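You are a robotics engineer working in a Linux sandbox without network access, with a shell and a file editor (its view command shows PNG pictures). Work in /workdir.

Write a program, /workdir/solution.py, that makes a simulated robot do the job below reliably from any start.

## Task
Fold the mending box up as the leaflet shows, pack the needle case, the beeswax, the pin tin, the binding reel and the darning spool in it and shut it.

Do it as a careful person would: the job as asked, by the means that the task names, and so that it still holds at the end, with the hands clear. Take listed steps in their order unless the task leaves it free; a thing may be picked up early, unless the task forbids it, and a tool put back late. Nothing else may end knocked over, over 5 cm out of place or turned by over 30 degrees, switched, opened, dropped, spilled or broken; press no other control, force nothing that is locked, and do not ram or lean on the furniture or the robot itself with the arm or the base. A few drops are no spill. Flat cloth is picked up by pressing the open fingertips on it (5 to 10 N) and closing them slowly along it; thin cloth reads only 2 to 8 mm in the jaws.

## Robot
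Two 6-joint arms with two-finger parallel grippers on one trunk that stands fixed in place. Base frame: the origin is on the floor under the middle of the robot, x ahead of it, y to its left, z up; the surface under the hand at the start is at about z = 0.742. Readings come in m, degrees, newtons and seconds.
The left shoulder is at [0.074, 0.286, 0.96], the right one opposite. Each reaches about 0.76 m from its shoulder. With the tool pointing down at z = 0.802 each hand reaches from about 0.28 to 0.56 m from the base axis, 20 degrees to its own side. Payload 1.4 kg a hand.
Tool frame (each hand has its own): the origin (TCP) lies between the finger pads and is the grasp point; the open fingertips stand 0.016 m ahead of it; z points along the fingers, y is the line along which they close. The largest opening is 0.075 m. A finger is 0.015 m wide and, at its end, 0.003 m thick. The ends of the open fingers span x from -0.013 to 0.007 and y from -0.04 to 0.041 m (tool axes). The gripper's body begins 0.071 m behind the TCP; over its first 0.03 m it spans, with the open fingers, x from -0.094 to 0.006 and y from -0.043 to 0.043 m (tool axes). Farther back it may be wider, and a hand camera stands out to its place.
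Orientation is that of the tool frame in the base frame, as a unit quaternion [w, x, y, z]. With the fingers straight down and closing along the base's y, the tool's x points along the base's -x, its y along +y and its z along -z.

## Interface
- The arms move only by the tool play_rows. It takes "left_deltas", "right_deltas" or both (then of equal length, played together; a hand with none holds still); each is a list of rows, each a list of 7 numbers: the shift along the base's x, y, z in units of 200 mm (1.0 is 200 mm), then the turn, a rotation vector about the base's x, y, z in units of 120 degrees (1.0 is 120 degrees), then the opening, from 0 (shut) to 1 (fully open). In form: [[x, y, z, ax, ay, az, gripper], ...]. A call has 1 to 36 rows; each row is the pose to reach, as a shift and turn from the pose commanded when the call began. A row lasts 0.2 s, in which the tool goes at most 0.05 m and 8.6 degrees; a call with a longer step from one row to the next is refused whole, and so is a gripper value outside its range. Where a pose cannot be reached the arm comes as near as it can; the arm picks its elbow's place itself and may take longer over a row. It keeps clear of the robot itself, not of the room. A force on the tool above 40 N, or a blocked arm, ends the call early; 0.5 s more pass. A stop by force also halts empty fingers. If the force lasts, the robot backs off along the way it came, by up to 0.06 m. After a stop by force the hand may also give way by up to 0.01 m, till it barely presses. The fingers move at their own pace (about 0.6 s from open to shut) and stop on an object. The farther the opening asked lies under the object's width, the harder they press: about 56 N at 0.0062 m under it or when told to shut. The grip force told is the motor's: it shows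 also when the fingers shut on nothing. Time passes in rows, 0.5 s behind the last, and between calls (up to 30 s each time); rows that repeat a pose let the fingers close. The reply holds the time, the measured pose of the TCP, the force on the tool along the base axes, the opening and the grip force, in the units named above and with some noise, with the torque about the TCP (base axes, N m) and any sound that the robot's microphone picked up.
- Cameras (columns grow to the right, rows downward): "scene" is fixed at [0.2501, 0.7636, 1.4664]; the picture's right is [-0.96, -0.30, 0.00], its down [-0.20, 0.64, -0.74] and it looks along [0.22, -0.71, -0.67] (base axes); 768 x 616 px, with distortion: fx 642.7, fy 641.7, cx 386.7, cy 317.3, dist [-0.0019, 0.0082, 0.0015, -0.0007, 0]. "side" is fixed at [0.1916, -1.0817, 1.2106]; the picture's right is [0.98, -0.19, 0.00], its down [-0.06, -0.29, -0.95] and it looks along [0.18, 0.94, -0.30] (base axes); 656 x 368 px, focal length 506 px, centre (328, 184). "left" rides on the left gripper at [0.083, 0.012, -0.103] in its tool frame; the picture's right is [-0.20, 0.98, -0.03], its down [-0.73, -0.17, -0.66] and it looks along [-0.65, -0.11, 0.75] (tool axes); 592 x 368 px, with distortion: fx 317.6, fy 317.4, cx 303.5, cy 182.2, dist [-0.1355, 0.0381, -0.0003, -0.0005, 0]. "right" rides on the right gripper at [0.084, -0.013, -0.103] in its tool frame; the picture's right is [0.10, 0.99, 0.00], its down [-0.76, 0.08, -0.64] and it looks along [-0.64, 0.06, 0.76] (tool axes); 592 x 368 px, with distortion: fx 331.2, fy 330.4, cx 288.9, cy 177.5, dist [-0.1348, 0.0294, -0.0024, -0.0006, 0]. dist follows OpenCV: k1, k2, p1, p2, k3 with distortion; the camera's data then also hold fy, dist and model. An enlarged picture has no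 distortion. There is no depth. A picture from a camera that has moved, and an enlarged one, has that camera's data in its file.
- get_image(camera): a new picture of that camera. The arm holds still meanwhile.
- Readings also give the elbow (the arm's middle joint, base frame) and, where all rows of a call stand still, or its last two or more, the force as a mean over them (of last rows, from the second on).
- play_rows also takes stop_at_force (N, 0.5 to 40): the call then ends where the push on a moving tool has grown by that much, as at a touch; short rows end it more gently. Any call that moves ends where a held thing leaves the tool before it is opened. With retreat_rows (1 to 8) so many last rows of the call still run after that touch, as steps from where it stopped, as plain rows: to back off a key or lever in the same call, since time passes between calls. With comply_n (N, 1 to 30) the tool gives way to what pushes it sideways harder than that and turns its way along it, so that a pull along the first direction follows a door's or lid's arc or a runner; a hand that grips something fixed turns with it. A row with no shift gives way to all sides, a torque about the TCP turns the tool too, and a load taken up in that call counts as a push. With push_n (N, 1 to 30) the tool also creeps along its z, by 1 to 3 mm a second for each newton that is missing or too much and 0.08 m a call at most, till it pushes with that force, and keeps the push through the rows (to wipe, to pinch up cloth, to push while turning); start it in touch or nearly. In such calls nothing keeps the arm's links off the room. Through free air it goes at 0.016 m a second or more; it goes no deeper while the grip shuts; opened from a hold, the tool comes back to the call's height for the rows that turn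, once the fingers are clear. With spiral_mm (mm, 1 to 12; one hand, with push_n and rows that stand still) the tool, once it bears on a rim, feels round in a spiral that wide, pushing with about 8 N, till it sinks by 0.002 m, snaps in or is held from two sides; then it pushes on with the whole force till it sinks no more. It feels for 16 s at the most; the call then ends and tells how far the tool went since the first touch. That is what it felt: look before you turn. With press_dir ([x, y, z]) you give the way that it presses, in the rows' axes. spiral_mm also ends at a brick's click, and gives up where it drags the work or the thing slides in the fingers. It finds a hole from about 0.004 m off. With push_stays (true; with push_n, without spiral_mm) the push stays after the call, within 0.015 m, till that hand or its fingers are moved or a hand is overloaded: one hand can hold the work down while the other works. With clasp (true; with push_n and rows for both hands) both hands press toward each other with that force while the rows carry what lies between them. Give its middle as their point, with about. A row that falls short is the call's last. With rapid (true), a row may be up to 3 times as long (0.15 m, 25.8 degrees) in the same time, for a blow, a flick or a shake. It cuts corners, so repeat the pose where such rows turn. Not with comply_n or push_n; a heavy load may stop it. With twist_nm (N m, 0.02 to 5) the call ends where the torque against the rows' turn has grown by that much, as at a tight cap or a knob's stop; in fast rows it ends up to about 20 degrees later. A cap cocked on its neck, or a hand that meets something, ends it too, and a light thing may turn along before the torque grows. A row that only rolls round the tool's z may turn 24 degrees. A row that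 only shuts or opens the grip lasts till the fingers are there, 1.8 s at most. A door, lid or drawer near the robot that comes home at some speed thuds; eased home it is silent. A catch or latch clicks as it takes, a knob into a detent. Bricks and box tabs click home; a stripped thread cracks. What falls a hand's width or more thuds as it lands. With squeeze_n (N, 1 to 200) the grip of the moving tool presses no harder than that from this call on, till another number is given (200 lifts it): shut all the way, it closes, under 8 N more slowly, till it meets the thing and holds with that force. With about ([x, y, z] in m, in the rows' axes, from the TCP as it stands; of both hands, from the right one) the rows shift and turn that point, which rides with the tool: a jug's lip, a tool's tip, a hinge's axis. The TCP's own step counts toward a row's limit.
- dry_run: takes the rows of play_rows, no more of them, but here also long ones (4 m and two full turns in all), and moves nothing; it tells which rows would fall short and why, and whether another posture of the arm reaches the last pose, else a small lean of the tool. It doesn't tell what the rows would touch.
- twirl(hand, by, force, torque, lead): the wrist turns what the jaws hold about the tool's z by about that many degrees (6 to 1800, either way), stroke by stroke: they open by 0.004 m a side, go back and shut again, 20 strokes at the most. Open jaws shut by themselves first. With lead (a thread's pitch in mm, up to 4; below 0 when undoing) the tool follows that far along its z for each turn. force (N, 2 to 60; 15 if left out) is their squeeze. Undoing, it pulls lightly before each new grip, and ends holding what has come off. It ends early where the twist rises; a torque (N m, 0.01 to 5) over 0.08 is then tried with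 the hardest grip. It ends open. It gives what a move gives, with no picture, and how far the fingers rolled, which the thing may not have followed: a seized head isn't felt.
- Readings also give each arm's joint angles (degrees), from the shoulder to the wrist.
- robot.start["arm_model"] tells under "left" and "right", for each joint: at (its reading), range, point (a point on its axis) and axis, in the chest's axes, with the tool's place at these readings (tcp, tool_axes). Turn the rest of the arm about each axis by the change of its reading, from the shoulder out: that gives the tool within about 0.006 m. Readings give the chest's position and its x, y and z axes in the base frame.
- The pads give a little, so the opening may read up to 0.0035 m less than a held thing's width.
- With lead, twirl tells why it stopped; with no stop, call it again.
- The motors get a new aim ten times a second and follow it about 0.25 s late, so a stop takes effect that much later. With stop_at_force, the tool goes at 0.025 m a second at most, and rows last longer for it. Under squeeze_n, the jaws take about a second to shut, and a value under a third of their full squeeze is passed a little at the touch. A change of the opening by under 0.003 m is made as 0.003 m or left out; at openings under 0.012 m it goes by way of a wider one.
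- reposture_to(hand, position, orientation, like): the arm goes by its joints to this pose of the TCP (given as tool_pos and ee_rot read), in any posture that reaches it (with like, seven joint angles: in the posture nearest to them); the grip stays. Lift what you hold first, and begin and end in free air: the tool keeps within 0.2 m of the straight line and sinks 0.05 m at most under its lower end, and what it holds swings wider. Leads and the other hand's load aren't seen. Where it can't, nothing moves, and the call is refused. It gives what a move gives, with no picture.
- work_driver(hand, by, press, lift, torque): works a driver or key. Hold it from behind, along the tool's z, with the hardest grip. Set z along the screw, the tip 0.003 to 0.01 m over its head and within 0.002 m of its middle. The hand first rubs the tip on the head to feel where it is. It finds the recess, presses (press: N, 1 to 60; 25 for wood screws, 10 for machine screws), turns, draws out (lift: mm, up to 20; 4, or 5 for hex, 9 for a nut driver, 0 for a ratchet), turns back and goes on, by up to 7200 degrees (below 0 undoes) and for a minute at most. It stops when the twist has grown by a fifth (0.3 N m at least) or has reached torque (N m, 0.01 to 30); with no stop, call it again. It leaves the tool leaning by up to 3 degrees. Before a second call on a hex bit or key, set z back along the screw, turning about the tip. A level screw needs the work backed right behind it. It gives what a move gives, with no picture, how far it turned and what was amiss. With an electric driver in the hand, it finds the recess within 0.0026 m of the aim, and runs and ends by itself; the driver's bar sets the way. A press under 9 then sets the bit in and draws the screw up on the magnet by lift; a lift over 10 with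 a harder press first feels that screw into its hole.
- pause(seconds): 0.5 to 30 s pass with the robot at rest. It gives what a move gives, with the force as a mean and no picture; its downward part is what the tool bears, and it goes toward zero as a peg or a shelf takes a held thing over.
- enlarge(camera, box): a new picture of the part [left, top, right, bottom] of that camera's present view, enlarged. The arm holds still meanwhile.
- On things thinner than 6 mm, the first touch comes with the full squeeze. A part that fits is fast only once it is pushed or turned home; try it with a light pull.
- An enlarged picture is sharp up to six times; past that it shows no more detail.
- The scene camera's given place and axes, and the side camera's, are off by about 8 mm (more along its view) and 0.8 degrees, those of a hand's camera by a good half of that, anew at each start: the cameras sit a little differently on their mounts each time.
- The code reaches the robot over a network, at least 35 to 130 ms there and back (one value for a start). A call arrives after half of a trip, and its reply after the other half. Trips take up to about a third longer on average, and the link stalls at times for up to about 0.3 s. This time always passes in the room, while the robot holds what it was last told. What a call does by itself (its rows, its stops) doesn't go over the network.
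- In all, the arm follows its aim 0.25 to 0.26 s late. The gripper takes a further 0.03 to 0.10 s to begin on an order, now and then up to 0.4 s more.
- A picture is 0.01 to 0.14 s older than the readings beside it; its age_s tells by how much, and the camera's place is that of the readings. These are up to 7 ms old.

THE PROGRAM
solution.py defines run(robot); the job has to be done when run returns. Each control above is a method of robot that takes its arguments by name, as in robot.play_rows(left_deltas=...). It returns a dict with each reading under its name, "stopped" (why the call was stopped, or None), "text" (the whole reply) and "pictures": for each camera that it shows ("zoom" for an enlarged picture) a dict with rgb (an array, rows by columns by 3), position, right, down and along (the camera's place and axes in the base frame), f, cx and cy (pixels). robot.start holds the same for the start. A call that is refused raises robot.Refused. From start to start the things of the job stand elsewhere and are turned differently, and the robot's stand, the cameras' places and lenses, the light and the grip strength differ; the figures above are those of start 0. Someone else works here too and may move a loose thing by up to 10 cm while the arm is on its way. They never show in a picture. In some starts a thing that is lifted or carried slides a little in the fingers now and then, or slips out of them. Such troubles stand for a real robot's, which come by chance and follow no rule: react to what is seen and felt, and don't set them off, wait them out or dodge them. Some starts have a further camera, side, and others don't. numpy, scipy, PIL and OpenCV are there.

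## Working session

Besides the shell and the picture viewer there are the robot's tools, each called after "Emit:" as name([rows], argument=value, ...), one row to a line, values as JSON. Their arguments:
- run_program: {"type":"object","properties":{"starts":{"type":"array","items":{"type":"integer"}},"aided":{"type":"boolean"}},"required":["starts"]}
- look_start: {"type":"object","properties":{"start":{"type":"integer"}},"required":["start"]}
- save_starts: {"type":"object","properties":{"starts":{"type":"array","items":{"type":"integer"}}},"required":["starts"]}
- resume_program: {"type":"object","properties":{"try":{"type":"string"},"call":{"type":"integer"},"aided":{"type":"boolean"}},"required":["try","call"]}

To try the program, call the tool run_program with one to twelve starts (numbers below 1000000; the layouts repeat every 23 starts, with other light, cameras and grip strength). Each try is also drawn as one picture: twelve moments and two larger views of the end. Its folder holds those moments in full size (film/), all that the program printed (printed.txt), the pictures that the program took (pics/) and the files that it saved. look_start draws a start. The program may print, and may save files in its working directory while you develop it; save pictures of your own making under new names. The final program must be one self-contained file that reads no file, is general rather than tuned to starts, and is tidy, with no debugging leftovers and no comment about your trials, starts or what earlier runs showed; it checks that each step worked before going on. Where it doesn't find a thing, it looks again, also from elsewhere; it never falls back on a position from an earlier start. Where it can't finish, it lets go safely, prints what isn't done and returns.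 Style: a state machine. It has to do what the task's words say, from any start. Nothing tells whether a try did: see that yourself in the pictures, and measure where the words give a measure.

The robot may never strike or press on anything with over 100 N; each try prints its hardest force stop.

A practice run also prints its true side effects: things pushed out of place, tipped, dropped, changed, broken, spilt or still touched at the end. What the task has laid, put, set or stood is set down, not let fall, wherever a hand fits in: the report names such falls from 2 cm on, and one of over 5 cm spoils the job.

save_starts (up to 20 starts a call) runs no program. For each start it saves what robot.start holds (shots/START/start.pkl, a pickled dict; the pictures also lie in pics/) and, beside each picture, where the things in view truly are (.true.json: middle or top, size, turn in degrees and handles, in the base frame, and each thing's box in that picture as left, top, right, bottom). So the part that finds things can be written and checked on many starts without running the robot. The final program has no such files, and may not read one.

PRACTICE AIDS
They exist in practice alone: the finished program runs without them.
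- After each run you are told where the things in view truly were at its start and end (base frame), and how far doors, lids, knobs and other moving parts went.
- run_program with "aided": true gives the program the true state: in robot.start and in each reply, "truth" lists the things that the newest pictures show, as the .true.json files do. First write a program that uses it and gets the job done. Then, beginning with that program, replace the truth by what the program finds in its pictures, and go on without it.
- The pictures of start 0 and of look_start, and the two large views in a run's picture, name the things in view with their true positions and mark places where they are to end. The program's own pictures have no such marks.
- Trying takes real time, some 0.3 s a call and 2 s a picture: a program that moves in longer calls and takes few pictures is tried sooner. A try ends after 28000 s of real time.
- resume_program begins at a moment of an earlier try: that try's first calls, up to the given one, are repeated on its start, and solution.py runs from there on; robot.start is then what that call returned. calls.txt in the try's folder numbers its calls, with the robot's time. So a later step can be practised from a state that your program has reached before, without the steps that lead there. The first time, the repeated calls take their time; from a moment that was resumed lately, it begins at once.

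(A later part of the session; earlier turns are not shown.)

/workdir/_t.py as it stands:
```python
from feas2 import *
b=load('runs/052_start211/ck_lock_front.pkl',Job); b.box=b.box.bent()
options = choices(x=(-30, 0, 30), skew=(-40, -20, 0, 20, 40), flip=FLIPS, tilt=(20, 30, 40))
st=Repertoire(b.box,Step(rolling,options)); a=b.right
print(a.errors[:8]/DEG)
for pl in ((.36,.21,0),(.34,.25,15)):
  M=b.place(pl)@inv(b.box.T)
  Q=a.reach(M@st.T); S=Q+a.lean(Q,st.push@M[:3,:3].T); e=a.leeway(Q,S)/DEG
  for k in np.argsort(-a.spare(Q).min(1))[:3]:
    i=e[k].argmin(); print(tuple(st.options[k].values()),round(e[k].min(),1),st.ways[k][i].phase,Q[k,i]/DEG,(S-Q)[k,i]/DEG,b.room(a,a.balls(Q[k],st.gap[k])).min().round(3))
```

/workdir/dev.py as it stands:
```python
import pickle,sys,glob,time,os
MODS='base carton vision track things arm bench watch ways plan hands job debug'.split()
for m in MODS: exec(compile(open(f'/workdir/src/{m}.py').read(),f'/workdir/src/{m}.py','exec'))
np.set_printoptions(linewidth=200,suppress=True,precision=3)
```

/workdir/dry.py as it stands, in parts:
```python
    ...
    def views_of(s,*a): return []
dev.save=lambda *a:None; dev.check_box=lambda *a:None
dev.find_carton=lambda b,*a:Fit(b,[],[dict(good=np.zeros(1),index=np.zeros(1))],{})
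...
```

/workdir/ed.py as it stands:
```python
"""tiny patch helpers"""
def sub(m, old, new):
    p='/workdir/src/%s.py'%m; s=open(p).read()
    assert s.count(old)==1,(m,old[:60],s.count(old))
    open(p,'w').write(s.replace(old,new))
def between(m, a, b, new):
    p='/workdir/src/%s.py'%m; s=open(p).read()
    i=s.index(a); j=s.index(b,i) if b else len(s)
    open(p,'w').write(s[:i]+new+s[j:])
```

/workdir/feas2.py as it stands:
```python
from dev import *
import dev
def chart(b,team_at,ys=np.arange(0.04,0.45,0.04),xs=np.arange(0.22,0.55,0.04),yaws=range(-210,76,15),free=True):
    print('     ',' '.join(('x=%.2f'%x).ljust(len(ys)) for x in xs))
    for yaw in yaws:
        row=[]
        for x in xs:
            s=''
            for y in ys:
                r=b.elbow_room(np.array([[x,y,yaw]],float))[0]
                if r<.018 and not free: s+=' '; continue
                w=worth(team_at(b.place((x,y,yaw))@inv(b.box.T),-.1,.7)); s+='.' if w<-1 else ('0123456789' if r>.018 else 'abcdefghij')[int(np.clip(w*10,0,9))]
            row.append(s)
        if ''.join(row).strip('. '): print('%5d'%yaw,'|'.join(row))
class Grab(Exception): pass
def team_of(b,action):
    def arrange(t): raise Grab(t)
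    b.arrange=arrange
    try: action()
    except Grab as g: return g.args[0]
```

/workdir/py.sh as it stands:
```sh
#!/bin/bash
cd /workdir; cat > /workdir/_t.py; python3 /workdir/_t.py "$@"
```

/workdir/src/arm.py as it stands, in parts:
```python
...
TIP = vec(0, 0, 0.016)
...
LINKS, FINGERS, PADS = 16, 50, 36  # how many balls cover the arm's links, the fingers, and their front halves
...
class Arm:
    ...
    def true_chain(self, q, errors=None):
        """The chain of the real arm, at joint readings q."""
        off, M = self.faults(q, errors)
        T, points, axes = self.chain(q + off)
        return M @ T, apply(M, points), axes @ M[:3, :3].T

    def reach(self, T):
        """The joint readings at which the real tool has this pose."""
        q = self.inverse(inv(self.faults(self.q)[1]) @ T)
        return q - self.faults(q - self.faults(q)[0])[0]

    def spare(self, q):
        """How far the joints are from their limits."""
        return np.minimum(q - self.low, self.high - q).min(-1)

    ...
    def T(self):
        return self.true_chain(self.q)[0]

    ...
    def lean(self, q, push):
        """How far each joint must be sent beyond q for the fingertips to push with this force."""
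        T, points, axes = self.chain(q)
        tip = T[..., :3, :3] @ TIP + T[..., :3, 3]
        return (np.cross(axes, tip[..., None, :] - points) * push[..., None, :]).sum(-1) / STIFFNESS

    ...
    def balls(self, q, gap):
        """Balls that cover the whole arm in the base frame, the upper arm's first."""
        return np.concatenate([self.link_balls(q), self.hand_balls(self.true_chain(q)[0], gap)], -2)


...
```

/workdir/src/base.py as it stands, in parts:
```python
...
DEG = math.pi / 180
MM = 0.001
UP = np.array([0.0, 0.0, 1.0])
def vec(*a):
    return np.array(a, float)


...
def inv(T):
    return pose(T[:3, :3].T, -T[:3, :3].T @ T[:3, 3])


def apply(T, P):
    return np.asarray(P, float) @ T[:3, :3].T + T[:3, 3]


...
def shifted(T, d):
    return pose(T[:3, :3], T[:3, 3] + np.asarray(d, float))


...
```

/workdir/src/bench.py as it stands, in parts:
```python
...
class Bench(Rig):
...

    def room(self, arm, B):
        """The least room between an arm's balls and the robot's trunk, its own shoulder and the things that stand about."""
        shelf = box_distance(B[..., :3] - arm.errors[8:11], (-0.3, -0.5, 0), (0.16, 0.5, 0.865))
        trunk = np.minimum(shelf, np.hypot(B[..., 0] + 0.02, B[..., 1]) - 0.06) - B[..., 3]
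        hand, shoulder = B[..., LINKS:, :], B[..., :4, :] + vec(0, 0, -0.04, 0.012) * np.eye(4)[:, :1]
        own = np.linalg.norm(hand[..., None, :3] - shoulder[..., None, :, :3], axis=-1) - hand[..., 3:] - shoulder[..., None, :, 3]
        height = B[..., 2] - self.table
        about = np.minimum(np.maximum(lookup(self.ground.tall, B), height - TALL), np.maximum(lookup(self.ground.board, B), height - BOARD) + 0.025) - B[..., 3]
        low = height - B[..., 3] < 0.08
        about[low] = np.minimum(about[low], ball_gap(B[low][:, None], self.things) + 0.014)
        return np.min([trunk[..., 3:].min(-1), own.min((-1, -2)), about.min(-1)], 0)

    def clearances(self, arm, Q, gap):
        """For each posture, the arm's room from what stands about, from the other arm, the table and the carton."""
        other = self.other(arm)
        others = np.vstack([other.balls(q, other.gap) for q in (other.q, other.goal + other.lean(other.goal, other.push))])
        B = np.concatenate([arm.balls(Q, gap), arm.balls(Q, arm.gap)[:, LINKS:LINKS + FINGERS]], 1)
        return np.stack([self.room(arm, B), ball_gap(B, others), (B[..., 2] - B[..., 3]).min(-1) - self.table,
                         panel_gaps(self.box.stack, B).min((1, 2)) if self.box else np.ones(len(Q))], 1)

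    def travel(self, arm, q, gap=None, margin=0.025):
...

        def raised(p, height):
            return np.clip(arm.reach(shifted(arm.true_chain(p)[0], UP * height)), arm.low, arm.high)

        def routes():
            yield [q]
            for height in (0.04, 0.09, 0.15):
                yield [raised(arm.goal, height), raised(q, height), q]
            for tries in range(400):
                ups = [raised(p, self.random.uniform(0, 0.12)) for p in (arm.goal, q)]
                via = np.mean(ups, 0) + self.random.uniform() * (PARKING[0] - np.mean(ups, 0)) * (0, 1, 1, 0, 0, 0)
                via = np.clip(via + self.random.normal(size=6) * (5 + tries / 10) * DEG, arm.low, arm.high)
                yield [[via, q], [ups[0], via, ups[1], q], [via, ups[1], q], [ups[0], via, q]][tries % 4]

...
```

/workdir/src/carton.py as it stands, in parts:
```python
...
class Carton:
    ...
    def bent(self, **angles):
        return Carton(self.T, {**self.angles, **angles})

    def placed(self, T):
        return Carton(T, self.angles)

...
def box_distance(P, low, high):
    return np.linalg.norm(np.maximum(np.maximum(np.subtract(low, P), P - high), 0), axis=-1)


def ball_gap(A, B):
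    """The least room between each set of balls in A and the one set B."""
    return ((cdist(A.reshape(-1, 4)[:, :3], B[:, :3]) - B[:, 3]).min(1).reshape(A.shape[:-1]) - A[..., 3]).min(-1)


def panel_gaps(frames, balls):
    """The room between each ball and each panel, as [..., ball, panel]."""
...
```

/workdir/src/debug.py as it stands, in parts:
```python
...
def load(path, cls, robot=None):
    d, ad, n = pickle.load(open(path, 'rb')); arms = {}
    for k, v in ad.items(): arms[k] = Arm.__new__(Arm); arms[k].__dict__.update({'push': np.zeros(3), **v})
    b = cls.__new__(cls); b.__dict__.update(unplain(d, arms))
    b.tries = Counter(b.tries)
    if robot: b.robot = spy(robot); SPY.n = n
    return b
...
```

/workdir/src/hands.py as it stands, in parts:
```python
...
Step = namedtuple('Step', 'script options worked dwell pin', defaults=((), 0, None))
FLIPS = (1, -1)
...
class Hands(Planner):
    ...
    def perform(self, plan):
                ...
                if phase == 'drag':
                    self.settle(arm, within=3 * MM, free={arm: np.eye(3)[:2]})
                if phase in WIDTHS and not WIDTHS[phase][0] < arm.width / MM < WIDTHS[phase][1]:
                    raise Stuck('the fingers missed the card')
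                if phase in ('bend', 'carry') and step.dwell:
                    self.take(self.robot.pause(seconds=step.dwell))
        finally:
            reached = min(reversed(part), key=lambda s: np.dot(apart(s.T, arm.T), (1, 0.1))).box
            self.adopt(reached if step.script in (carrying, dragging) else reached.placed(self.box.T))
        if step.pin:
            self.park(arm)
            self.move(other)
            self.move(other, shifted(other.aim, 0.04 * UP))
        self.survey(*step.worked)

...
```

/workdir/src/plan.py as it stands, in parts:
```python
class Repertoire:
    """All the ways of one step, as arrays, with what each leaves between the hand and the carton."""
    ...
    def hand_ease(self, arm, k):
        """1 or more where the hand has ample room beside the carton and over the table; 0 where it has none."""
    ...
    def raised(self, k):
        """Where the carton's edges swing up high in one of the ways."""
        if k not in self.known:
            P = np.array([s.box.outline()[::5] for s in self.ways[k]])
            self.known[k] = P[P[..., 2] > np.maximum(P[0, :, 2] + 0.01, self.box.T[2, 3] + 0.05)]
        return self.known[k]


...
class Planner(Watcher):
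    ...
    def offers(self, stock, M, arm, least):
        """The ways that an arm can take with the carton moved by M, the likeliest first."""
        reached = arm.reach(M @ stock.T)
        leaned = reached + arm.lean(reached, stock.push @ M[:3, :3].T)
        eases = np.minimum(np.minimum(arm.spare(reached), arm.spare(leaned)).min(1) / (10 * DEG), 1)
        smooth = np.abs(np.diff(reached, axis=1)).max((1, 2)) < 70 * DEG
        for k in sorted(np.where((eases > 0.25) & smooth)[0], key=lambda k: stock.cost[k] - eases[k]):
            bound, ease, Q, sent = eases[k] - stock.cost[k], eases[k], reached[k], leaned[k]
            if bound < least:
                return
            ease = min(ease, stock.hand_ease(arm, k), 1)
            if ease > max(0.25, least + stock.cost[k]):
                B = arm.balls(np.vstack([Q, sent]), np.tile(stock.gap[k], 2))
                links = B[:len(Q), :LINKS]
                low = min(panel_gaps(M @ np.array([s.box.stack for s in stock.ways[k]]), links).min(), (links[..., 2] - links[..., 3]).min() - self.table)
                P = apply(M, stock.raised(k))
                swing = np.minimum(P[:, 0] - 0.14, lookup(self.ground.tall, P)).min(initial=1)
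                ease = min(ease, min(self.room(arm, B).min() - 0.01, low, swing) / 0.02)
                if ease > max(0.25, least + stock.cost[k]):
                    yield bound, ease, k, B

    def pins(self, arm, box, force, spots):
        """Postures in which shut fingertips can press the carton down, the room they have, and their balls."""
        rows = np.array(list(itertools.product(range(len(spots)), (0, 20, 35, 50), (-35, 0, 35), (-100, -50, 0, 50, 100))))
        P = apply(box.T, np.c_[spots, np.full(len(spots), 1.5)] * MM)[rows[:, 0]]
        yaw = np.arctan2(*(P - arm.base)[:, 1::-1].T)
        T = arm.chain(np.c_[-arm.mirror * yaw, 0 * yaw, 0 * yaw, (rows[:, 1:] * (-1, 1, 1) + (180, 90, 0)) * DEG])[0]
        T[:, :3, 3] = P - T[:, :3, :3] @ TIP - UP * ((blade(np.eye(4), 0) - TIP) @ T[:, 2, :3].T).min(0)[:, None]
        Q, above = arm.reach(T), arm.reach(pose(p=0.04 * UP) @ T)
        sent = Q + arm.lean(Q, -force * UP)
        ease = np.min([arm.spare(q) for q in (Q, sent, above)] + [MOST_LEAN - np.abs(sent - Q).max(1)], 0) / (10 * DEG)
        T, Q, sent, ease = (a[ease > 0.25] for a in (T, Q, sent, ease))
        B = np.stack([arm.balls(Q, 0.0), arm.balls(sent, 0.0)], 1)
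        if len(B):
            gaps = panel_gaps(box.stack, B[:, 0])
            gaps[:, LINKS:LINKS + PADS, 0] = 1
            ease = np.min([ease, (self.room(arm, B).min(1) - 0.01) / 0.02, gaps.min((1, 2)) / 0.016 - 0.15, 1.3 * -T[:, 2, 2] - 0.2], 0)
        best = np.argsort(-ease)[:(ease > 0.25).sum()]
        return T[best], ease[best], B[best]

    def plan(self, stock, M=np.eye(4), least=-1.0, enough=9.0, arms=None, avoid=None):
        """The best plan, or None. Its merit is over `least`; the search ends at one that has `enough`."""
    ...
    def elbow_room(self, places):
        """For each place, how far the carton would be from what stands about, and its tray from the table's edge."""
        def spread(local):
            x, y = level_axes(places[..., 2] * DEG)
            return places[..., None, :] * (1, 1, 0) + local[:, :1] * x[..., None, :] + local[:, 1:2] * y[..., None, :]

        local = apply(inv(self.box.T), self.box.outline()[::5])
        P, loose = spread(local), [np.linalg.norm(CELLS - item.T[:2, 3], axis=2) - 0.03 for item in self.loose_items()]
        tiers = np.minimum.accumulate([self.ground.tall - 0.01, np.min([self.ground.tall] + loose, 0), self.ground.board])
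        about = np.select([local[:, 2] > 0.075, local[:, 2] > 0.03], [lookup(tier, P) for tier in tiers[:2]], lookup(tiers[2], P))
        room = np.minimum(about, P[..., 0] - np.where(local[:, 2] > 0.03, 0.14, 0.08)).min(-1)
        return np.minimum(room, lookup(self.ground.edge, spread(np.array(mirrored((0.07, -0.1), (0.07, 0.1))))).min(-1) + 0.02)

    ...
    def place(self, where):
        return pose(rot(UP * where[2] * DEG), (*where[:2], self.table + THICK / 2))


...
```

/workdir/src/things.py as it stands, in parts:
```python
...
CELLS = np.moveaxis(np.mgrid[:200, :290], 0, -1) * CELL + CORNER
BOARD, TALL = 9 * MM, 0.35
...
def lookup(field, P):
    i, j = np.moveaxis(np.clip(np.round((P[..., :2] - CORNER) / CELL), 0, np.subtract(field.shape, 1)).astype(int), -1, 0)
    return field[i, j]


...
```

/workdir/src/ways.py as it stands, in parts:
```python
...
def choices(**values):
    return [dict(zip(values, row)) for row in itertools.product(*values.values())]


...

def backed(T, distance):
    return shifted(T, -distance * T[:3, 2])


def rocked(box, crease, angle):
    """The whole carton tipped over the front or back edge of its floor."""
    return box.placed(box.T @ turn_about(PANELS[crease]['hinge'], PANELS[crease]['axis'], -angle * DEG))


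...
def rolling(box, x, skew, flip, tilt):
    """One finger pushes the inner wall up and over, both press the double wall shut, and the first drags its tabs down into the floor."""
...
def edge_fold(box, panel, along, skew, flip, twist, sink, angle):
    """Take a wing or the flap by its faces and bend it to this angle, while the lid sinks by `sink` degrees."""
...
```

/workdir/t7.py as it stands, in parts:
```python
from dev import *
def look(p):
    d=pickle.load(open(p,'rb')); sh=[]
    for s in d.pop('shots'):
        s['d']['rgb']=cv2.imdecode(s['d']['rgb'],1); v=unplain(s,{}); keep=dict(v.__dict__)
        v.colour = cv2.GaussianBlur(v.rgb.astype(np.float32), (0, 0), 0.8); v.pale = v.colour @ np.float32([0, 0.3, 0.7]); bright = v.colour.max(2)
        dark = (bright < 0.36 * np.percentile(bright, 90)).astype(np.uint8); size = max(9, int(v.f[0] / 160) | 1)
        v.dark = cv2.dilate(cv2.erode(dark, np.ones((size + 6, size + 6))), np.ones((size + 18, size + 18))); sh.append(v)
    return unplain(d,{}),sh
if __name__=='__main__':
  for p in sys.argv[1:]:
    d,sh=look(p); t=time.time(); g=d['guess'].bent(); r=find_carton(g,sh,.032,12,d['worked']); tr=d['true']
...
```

```bash
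cd /workdir && cat > /tmp/e7.py <<'EOF'
import sys; sys.path.insert(0,'/workdir')
from ed import *
between('track', "    low, high, step = (-25", "    trials = [box.bent(**dict", '''    low, high = (-25, 135) if len(creases) == 1 else (-5, 100)
    grids = [[angle for angle in box[crease] + np.arange(-144, 145, 4 if crease == creases[-1] else 8) if low < angle < high] for crease in creases]
''')
EOF
python3 /tmp/e7.py; python3 t7.py runs/052_start209/look_113[24].pkl runs/052_start209/look_1161.pkl; (timeout 560 python3 dry.py 5 16 4 > /tmp/dryA.txt 2>&1 &); timeout 560 python3 dry.py 6 21 7 > /tmp/dryB.txt 2>&1; cat /tmp/dry[AB].txt | grep -v "^The box"
```

```text
1132 2 4s 521 0.84 0.5mm {'back': 52, 'lid': 27, 'flap': 81, 'wingL': 87, 'wingR': 88} ['back', 'lid']
1134 3 6s 539 0.77 0.6mm {'back': 50, 'lid': 22, 'flap': 86, 'wingL': 100, 'wingR': 87} ['back', 'lid']
1161 5 10s 938 0.69 0.7mm {'back': 28, 'lid': 21, 'flap': 94, 'wingL': 88, 'wingR': 79} []
Not done: raise the side walls, fold in the ears, raise the front wall, square the side walls, lock the front wall, press the tabs home, raise the back wall, fold the wings and the flap, pack the items, shut the lid.
Trouble in trying to raise the side walls: the fingers missed the card.
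# 5 cpu 9 sim 106 moves 5 min merit [0.67, 1.0, 1.0]
Not done: raise the side walls, fold in the ears, raise the front wall, square the side walls, lock the front wall, press the tabs home, raise the back wall, fold the wings and the flap, pack the items, shut the lid.
Trouble in trying to raise the side walls: the fingers missed the card.
# 16 cpu 34 sim 113 moves 5 min merit [0.35, 1.0, 1.0]
Not done: raise the side walls, fold in the ears, raise the front wall, square the side walls, lock the front wall, press the tabs home, raise the back wall, fold the wings and the flap, pack the items, shut the lid.
Trouble in trying to raise the side walls: the fingers missed the card.
# 4 cpu 10 sim 130 moves 5 min merit [1.0, 1.0, 1.0]
Not done: raise the side walls, fold in the ears, raise the front wall, square the side walls, lock the front wall, press the tabs home, raise the back wall, fold the wings and the flap, pack the items, shut the lid.
Trouble in trying to raise the side walls: the fingers missed the card.
# 6 cpu 14 sim 140 moves 5 min merit [0.3, 1.0, 1.0]
Not done: raise the side walls, fold in the ears, raise the front wall, square the side walls, lock the front wall, press the tabs home, raise the back wall, fold the wings and the flap, pack the items, shut the lid.
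Trouble in trying to raise the side walls: the fingers missed the card.
# 21 cpu 35 sim 95 moves 5 min merit [0.86, 1.0, 1.0]
Not done: raise the side walls, fold in the ears, raise the front wall, square the side walls, lock the front wall, press the tabs home, raise the back wall, fold the wings and the flap, pack the items, shut the lid.
Trouble in trying to raise the side walls: the fingers missed the card.
# 7 cpu 13 sim 96 moves 5 min merit [0.86, 1.0, 1.0]
```

```bash
cd /workdir && grep -n "width" mock.py | cut -c1-260
```

```text
23:                s.show(side, T); s.state[side + '_grip_width'] = max(r[6] * OPEN, 0.03 if s.__dict__.get('sq') == 14 else 0.0021); n = len(rows)
```

```bash
cd /workdir && sed -i "s/0.03 if s.__dict__.get('sq') == 14 else 0.0021/{14: 0.03, 6: 0.037}.get(s.__dict__.get('sq'), 0.0085)/" mock.py && cat > dryall.sh <<'EOF'
#!/bin/bash
cd /workdir; rm -f /tmp/dry_*.txt; echo ${@:-$(seq 0 22)} | tr ' ' '\n' | xargs -P2 -I{} sh -c 'python3 dry.py {} > /tmp/dry_{}.txt 2>&1'
cat /tmp/dry_*.txt | grep -v "^The box\|^Not done" | cut -c1-150
EOF
chmod +x dryall.sh; ./dryall.sh 16 21 5 6 4 7
```

```text
Trouble in trying to raise the side walls: the box does not get to where the hands can work on it.
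# 16 cpu 231 sim 631 moves 35 min merit [0.35, 1.0, 1.0]
Trouble in trying to raise the side walls: the box does not get to where the hands can work on it.
# 21 cpu 242 sim 517 moves 35 min merit [0.86, 1.0, 1.0]
Trouble in trying to raise the side walls: the box does not get to where the hands can work on it.
# 4 cpu 55 sim 741 moves 35 min merit [1.0, 1.0, 1.0]
Trouble in trying to raise the side walls: the box does not get to where the hands can work on it.
# 5 cpu 55 sim 621 moves 35 min merit [0.67, 1.0, 1.0]
Trouble in trying to raise the side walls: the box does not get to where the hands can work on it.
# 6 cpu 76 sim 636 moves 35 min merit [0.3, 1.0, 1.0]
Trouble in trying to raise the side walls: the box does not get to where the hands can work on it.
# 7 cpu 71 sim 820 moves 37 min merit [0.21, 0.35, 0.86]
```

```bash
cd /workdir && sed -i "s/step.script in (carrying, dragging)/step.script in (carrying, towing, dragging)/" src/hands.py && ./dryall.sh 16 21 5 6 4 7
```

```text
Trouble in trying to lock the front wall: the box does not get to where the hands can work on it.
# 16 cpu 259 sim 645 moves 16 min merit [0.35, 0.37, 0.4]
# 21 cpu 208 sim 986 moves 13 min merit [0.18, 0.28, 0.34]
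# 4 cpu 197 sim 1092 moves 14 min merit [0.34, 0.36, 0.54]
# 5 cpu 114 sim 982 moves 11 min merit [0.31, 0.46, 0.61]
Trouble in trying to fold the wings and the flap: no free way for the right arm.
Trouble in trying to clear the hands: tuple index out of range.
# 6 cpu 176 sim 657 moves 6 min merit [0.3, 0.33, 0.41]
# 7 cpu 136 sim 967 moves 11 min merit [0.35, 0.39, 0.51]
```

```bash
cd /workdir && grep -m1 -B6 -A22 STUCK /tmp/dry/6/log.txt | cut -c1-150 | grep -v "^ *[~^]*$" | head -30; grep "place\|==" /tmp/dry/16/log.txt | tail -14 | head -7 | cut -c1-120
```

```text
[266 597s] place [   0.38    0.28 -177.  ] 0.66 2.83 0.13
[266 597s] == carrying left panel=sideL along=-40 twist=0 skew=0 flip=1 1.0
[274 611s] == edge_fold left panel=wingL along=-40 skew=15 flip=-1 twist=35 sink=25 angle=150 0.72
[284 643s] place [   0.38    0.28 -162.  ] 0.61 2.0 0.13
[284 643s] == carrying left panel=sideL along=-40 twist=0 skew=0 flip=1 1.0
[292 657s] == edge_fold right panel=wingR along=-40 skew=60 flip=-1 twist=18 sink=0 angle=100 0.7
[292 657s] STUCK fold the wings and the flap no free way for the right arm
[292 657s] STUCK clear the hands Traceback (most recent call last):
  File "/workdir/src/job.py", line 45, in run
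    state.action()
  File "/workdir/src/job.py", line 76, in recover
    self.survey(*self.worked)
  File "/workdir/dry.py", line 24, in survey
    if f is edge_fold: s.box=s.box.bent(**{w[0]:50 if p.option['angle']<120 else 88})
IndexError: tuple index out of range
[292 657s] == edge_fold right panel=wingR along=-40 skew=60 flip=-1 twist=18 sink=0 angle=100 0.7
[292 657s] STUCK fold the wings and the flap no free way for the right arm
[292 657s] STUCK clear the hands Traceback (most recent call last):
  File "/workdir/src/job.py", line 45, in run
    state.action()
  File "/workdir/src/job.py", line 76, in recover
    self.survey(*self.worked)
  File "/workdir/dry.py", line 24, in survey
[230 526s] place [ 0.34  0.32 19.5 ] -0.8 0.0 0.04
[230 526s] place [ 0.34  0.32 19.5 ] -0.8 0.0 0.04
[230 526s] == carrying left panel=sideL along=-40 twist=8 skew=0 flip=1 0.95
[239 547s] == carrying left panel=sideR along=-40 twist=8 skew=0 flip=1 0.95
[248 566s] place [ 0.34  0.32 19.5 ] -0.8 0.0 0.04
[248 566s] place [ 0.34  0.32 19.5 ] -0.8 0.0 0.04
[248 566s] == carrying left panel=sideL along=-40 twist=8 skew=0 flip=1 0.95
```

```bash
cd /workdir && sed -i "s/^dev.save=lambda \*a:None;/_save=dev.save\ndef sv(b,n):\n    l=b.__dict__.pop('last',None); _save(b,n); b.last=None\ndev.save=sv;/" dry.py && ./dryall.sh 16 6 >/dev/null; ./py.sh <<'EOF'
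from feas2 import *
b=load('/tmp/dry/6/ck_stuck292.pkl',Job); a=b.right
w=edge_fold(b.box,'wingR',-40,60,-1,18,0,100)[0]; q=a.reach(w[0].T)
print(a.goal/DEG,q/DEG,b.left.q/DEG,a.gap); print(b.clearances(a,np.array([a.goal,q]+[a.reach(shifted(w[0].T,UP*h)) for h in (.01,.03,.06,.1)]),w[0].gap)/MM)
b=load('/tmp/dry/16/ck_lock_front.pkl',Job)
chart(b,team_of(b,b.roll_front),xs=np.arange(.26,.51,.04),ys=np.arange(0.2,.45,.02),yaws=list(range(-210,-149,15))+list(range(-45,76,15)))
print({k:i.T[:2,3].round(2).tolist() for k,i in b.items.items()})
EOF
```

```text
[-62. -28. 114.  70.  90.   0.] [  53.648   16.047  145.579  -30.306   77.17  -106.205] [-45. -28. 114.  70.  90.   0.] 0.024
[[ 37.16  339.426 173.788 404.227]
 [ 36.998 262.507  86.713  12.279]
 [ 39.585 261.053  96.713   9.481]
 [ 48.096 259.059 116.713  13.696]
 [ 65.546 254.779 146.713  38.834]
 [ 97.458 251.773 173.841  64.773]]
      x=0.26        x=0.30        x=0.34        x=0.38        x=0.42        x=0.46        x=0.50       
 -195 .............|......d......|....d........|.............|.............|.............|.............
{'needle case': [0.4, -0.02], 'beeswax': [0.39, 0.05], 'pin tin': [0.33, -0.0], 'binding reel': [0.27, -0.0], 'darning spool': [0.32, 0.07]}
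```

```bash
cd /workdir && ./py.sh <<'EOF'
from feas2 import *
b=load('/tmp/dry/16/ck_lock_front.pkl',Job)
options = choices(x=(-30, 0, 30), skew=(-50,-40,-30, -20,-10, 0), flip=FLIPS, tilt=(10,20, 30, 40))
st=Repertoire(b.box,Step(rolling,options))
chart(b,lambda *t:[b.plan(st,*t,arms=[b.right])],xs=np.arange(.26,.51,.04),ys=np.arange(0.2,.41,.02),yaws=range(-15,76,15))
a=b.right
for pl in ((.32,.32,5),(.38,.30,45)):
  M=b.place(pl)@inv(b.box.T)
  Q=a.reach(M@st.T); S=Q+a.lean(Q,st.push@M[:3,:3].T); e=np.minimum(a.spare(Q),a.spare(S))/DEG
  for k in np.argsort(-e.min(1))[:2]:
    i=e[k].argmin(); print(tuple(st.options[k].values()),round(e[k].min(),1),st.ways[k][i].phase,Q[k,i]/DEG,(S-Q)[k,i]/DEG,b.room(a,a.balls(Q[k],st.gap[k])).min().round(3),round(st.hand_ease(a,k),1))
g=b.ground; im=np.dstack([g.tall<0,g.board<0,g.edge<0]).astype(np.uint8)*200
print(CELLS[0,0],CELLS[-1,-1],[ (CELLS[m].min(0),CELLS[m].max(0)) for m in (g.board<0,)])
EOF
```

```text
      x=0.26      x=0.30      x=0.34      x=0.38      x=0.42      x=0.46      x=0.50     
(-30, -50, -1, 40) 8.5 roll [ 76.525  78.248  35.457  45.539 135.553  63.233] [ 0.     1.073  0.586  0.948 -1.446 -0.011] -0.018 -0.7
(-30, -40, 1, 40) 7.9 roll [  80.429   82.519   34.948   50.248  127.374 -108.383] [ 0.     1.058  0.565  0.825 -2.118  0.01 ] -0.038 -2.8
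(-30, -50, -1, 40) 44.0 roll [58.972 63.732 71.031 -3.697 99.683 10.332] [ 0.     1.162  0.716  2.469 -0.226 -0.018] -0.006 -0.7
(-30, -50, -1, 30) 44.0 roll [59.015 63.749 70.976 -3.636 99.813 10.246] [ 0.     1.162  0.716  2.467 -0.231 -0.016] 0.002 -0.7
[ 0.  -0.6] [0.995 0.845] [(array([ 0.225, -0.07 ]), array([0.485, 0.12 ]))]
```

```bash
cd /workdir && ./py.sh <<'EOF'
from feas2 import *
b=load('/tmp/dry/16/ck_lock_front.pkl',Job)
options = choices(x=(-30,), skew=(-40,-30, -20,-10), flip=[-1], tilt=(10,30))
st=Repertoire(b.box,Step(rolling,options)); a=b.right
for pl in ((.38,.30,45),):
  M=b.place(pl)@inv(b.box.T)
  Q=a.reach(M@st.T); S=Q+a.lean(Q,st.push@M[:3,:3].T); e=np.minimum(a.spare(Q),a.spare(S))/DEG
  for k in range(len(Q)):
    B=a.balls(Q[k],st.gap[k]); r=b.room(a,B); i=e[k].argmin(); j=r.argmin(); P=apply(M,st.raised(k))
    print(tuple(st.options[k].values()),round(e[k].min(),1),st.ways[k][i].phase,r.min().round(3),j,'things',ball_gap(B[j],b.things).round(3),'tall',lookup(b.ground.tall,B[j]).min().round(3),'low',(B[j,:,2]-B[j,:,3]).min().round(3)-b.table,round(st.hand_ease(a,k),1),lookup(b.ground.tall,P).min().round(3))
EOF
```

```text
(-30, -40, -1, 10) 23.1 roll 0.03 17 things 0.016 tall 0.352 low 0.015499999999999958 -0.7 0.247
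(-30, -40, -1, 30) 23.3 roll 0.027 1 things 0.013 tall 0.258 low 0.021499999999999964 -0.7 0.247
(-30, -30, -1, 10) -13.6 raise 0.047 17 things 0.033 tall 0.342 low 0.014499999999999957 -0.7 0.247
(-30, -30, -1, 30) -13.6 raise 0.047 17 things 0.033 tall 0.342 low 0.014499999999999957 -0.7 0.247
(-30, -20, -1, 10) -13.6 raise 0.038 1 things 0.067 tall 0.279 low 0.022499999999999964 -0.8 0.247
(-30, -20, -1, 30) -13.6 raise 0.035 1 things 0.051 tall 0.265 low 0.019499999999999962 -0.8 0.247
(-30, -10, -1, 10) -13.5 raise 0.034 1 things 0.025 tall 0.302 low 0.01849999999999996 0.7 0.247
(-30, -10, -1, 30) -13.5 raise 0.033 1 things 0.021 tall 0.28 low 0.01649999999999996 0.7 0.247
```

```bash
cd /workdir && ./py.sh <<'EOF'
from feas2 import *
np.set_printoptions(precision=0)
b=load('/tmp/dry/16/ck_lock_front.pkl',Job); a=b.right; print({k:round(v) for k,v in b.box.angles.items() if v})
box=b.box.placed(b.place((.38,.30,45)))
for s in rolling(box,0,-20,-1,30)[0][:19:2]: print(s.phase,apply(inv(box.T),apply(s.T,TIP))/MM,a.reach(s.T)/DEG)
EOF
```

```text
{'sideL': 87, 'sideR': 87, 'earL': 89, 'earR': 89, 'rearL': 89, 'rearR': 89, 'front': 27}
over [   0. -192.   54.] [37. 85. 14. 63. 58.  3.]
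raise [   0. -158.   32.] [40. 88. 14. 59. 59.  6.]
raise [   5. -123.   65.] [43. 84. 14. 60. 60. 10.]
roll [  5. -84.  65.] [47. 84. 14. 59. 62. 13.]
roll [  5. -69.  53.] [48. 86. 14. 57. 62. 15.]
roll [  5. -60.  37.] [49. 87. 14. 55. 63. 16.]
roll [  5. -62.  26.] [52. 86. 14. 57. 75. 13.]
roll [  5. -66.  20.] [55. 86. 14. 60. 87. 12.]
roll [  5. -72.  16.] [56. 87. 14. 61. 93. 11.]
lock [  5. -73.  15.] [56. 87. 14. 60. 93. 11.]
```

```bash
cd /workdir && ./py.sh <<'EOF'
from feas2 import *
b=load('/tmp/dry/16/ck_lock_front.pkl',Job)
options = choices(x=(0,), skew=(-40, -20,0), flip=FLIPS, tilt=(30,))
st=Repertoire(b.box,Step(rolling,options)); a=b.right
for pl in ((.30,.30,0),):
  M=b.place(pl)@inv(b.box.T)
  Q=a.reach(M@st.T); S=Q+a.lean(Q,st.push@M[:3,:3].T); e=np.minimum(a.spare(Q),a.spare(S))/DEG
  for k in range(len(Q)):
    B=a.balls(Q[k],st.gap[k]); r=b.room(a,B); i=e[k].argmin(); j=r.argmin(); r2=b.room(a,a.balls(S[k],st.gap[k]))
    print(tuple(st.options[k].values()),round(e[k].min(),1),st.ways[k][i].phase,r.min().round(3),j,'sent',r2.min().round(3),st.ways[k][r2.argmin()].phase,round(st.hand_ease(a,k),1))
EOF
```

```text
(0, -40, 1, 30) 7.2 roll -0.038 17 sent -0.048 lock -0.9
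(0, -40, -1, 30) -13.3 roll -0.018 0 sent -0.018 over 1.2
(0, -20, 1, 30) -13.3 roll -0.006 22 sent -0.007 lock -0.7
(0, -20, -1, 30) -13.3 roll -0.012 15 sent -0.024 lock 2.5
(0, 0, 1, 30) -13.3 roll 0.03 15 sent -0.026 lock 1.8
(0, 0, -1, 30) -13.3 roll 0.008 16 sent -0.022 lock 0.7
```

```bash
cd /workdir && sed -i 's/np.select(\[local\[:, 2\] > 0.075, local\[:, 2\] > 0.03\]/np.select([local[:, 2] > 0.055, local[:, 2] > 0.02]/' src/plan.py && ./py.sh <<'EOF'
from feas2 import *
for back in (20,28,37):
  b=load('/tmp/dry/16/ck_lock_front.pkl',Job); b.box=b.box.bent(back=back)
  chart(b,team_of(b,b.roll_front),xs=np.arange(.26,.51,.04),ys=np.arange(0.24,.39,.02),yaws=range(-210,-134,15))
EOF
```

```text
      x=0.26   x=0.30   x=0.34   x=0.38   x=0.42   x=0.46   x=0.50  
 -195 ........|........|..d.....|........|........|........|........
      x=0.26   x=0.30   x=0.34   x=0.38   x=0.42   x=0.46   x=0.50  
      x=0.26   x=0.30   x=0.34   x=0.38   x=0.42   x=0.46   x=0.50  
```

```bash
cd /workdir && cat > /tmp/e8.py <<'EOF'
import sys; sys.path.insert(0,'/workdir')
from ed import *
between('bench', "    def room(", "    def clearances(", '''    def own_room(self, arm, B):
        """The least room between an arm's balls and the robot's trunk or its own shoulder. A pose that is only commanded needs it too."""
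        shelf = box_distance(B[..., :3] - arm.errors[8:11], (-0.3, -0.5, 0), (0.16, 0.5, 0.865))
        trunk = np.minimum(shelf, np.hypot(B[..., 0] + 0.02, B[..., 1]) - 0.06) - B[..., 3]
        hand, shoulder = B[..., LINKS:, :], B[..., :4, :] + vec(0, 0, -0.04, 0.012) * np.eye(4)[:, :1]
        own = np.linalg.norm(hand[..., None, :3] - shoulder[..., None, :, :3], axis=-1) - hand[..., 3:] - shoulder[..., None, :, 3]
        return np.minimum(trunk[..., 3:].min(-1), own.min((-1, -2)))

    def room(self, arm, B):
        """The same, with the things that stand about."""
        height = B[..., 2] - self.table
        about = np.minimum(np.maximum(lookup(self.ground.tall, B), height - TALL), np.maximum(lookup(self.ground.board, B), height - BOARD) + 0.025) - B[..., 3]
        low = height - B[..., 3] < 0.08
        about[low] = np.minimum(about[low], ball_gap(B[low][:, None], self.things) + 0.014)
        return np.minimum(self.own_room(arm, B), about.min(-1))

''')
between('plan', "                B = arm.balls(np.vstack([Q, sent])", "                if ease > max(0.25, least + stock.cost[k]):\n                    yield", '''                B = np.array([arm.balls(q, stock.gap[k]) for q in (Q, sent)])
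                links, P = B[0, :, :LINKS], apply(M, stock.raised(k))
                low = min(panel_gaps(M @ np.array([s.box.stack for s in stock.ways[k]]), links).min(), (links[..., 2] - links[..., 3]).min() - self.table)
                swing = np.minimum(P[:, 0] - 0.14, lookup(self.ground.tall, P)).min(initial=1)
                ease = min(ease, min(self.room(arm, B[0]).min() - 0.01, self.own_room(arm, B[1]).min() - 0.01, low, swing) / 0.02)
''')
sub('plan', "yield bound, ease, k, B", "yield bound, ease, k, np.concatenate(B)")
sub('plan', "            ease = np.min([ease, (self.room(arm, B).min(1) - 0.01) / 0.02,", "            room = np.minimum(self.room(arm, B[:, 0]), self.own_room(arm, B[:, 1]))\n            ease = np.min([ease, (room - 0.01) / 0.02,")
between('bench', "        def raised(p, height):", "                via = np.mean(ups", '''        def raised(p, height, back=0):
            return np.clip(arm.reach(shifted(backed(arm.true_chain(p)[0], back), UP * height)), arm.low, arm.high)

        def routes():
            yield [q]
            for height in (0.04, 0.09, 0.15):
                yield [raised(arm.goal, height), raised(q, height), q]
            for tries in range(600):
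                ups = [raised(p, *self.random.uniform(-0.03, 0.12, 2)) for p in (arm.goal, q)]
''')
between('ways', "def backed(", "def rocked(", "")
open('/workdir/src/base.py','a').write('''

def backed(T, distance):
    return shifted(T, -distance * T[:3, 2])
''')
EOF
python3 /tmp/e8.py; tail -12 src/base.py; ./py.sh <<'EOF'
from feas2 import *
for back in (0,20,30):
  b=load('/tmp/dry/16/ck_lock_front.pkl',Job); b.box=b.box.bent(back=back)
  chart(b,team_of(b,b.roll_front),xs=np.arange(.26,.51,.04),ys=np.arange(0.24,.39,.02),yaws=list(range(-210,-134,15))+[-15,0,15]*(back==0))
EOF
```

```text
def wrap(angle):
    return (angle + math.pi) % (2 * math.pi) - math.pi


class Stuck(Exception):
    """A step cannot be carried out as things stand."""


def backed(T, distance):
    return shifted(T, -distance * T[:3, 2])
      x=0.26   x=0.30   x=0.34   x=0.38   x=0.42   x=0.46   x=0.50  
 -210 eddd....|fffdc...|ggfdba..|geedb...|eeca....|caa.....|........
 -195 ........|fgggf...|fgffcb..|eeeec...|eeec....|ec......|b.......
 -180 ........|hihffdd.|hhefdd..|jeffd...|ffec....|eb......|........
 -165 ........|........|hhged...|iffd....|fff.....|ff......|d.......
 -150 ........|........|........|eeeeb...|ffec....|fd......|........
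 -135 ........|........|........|........|eeb.....|fc......|........
    0 ........|........|c.......|........|b.......|........|........
   15 ........|dc......|........|eed.....|fd......|f.......|........
      x=0.26   x=0.30   x=0.34   x=0.38   x=0.42   x=0.46   x=0.50  
 -210 eddd....|fffdc...|ggfdba..|gdddb...|ddca....|caa.....|........
 -195 ........|fgfed...|ffeecb..|eeeec...|eee2....|ec......|b.......
 -180 ........|hihe333.|hhf433..|jfffd...|ffec....|eb......|........
 -165 ........|........|hhge....|iffd....|fff.....|ff......|d.......
 -150 ........|........|........|eeeeb...|ffec....|fd......|........
 -135 ........|........|........|........|eeb.....|fc......|........
      x=0.26   x=0.30   x=0.34   x=0.38   x=0.42   x=0.46   x=0.50  
 -210 eddd....|fffdc...|ggedba..|gdd31...|dd20....|c00.....|........
 -195 ........|fgfed...|ffe421..|ee432...|e432....|e2......|0.......
 -180 ........|hi73333.|h75333..|jf553...|ffe1....|eb......|........
 -165 ........|........|hhg3....|iffd....|fff.....|fe......|d.......
 -150 ........|........|........|eee41...|ffec....|fd......|........
 -135 ........|........|........|........|ee1.....|fc......|........
```

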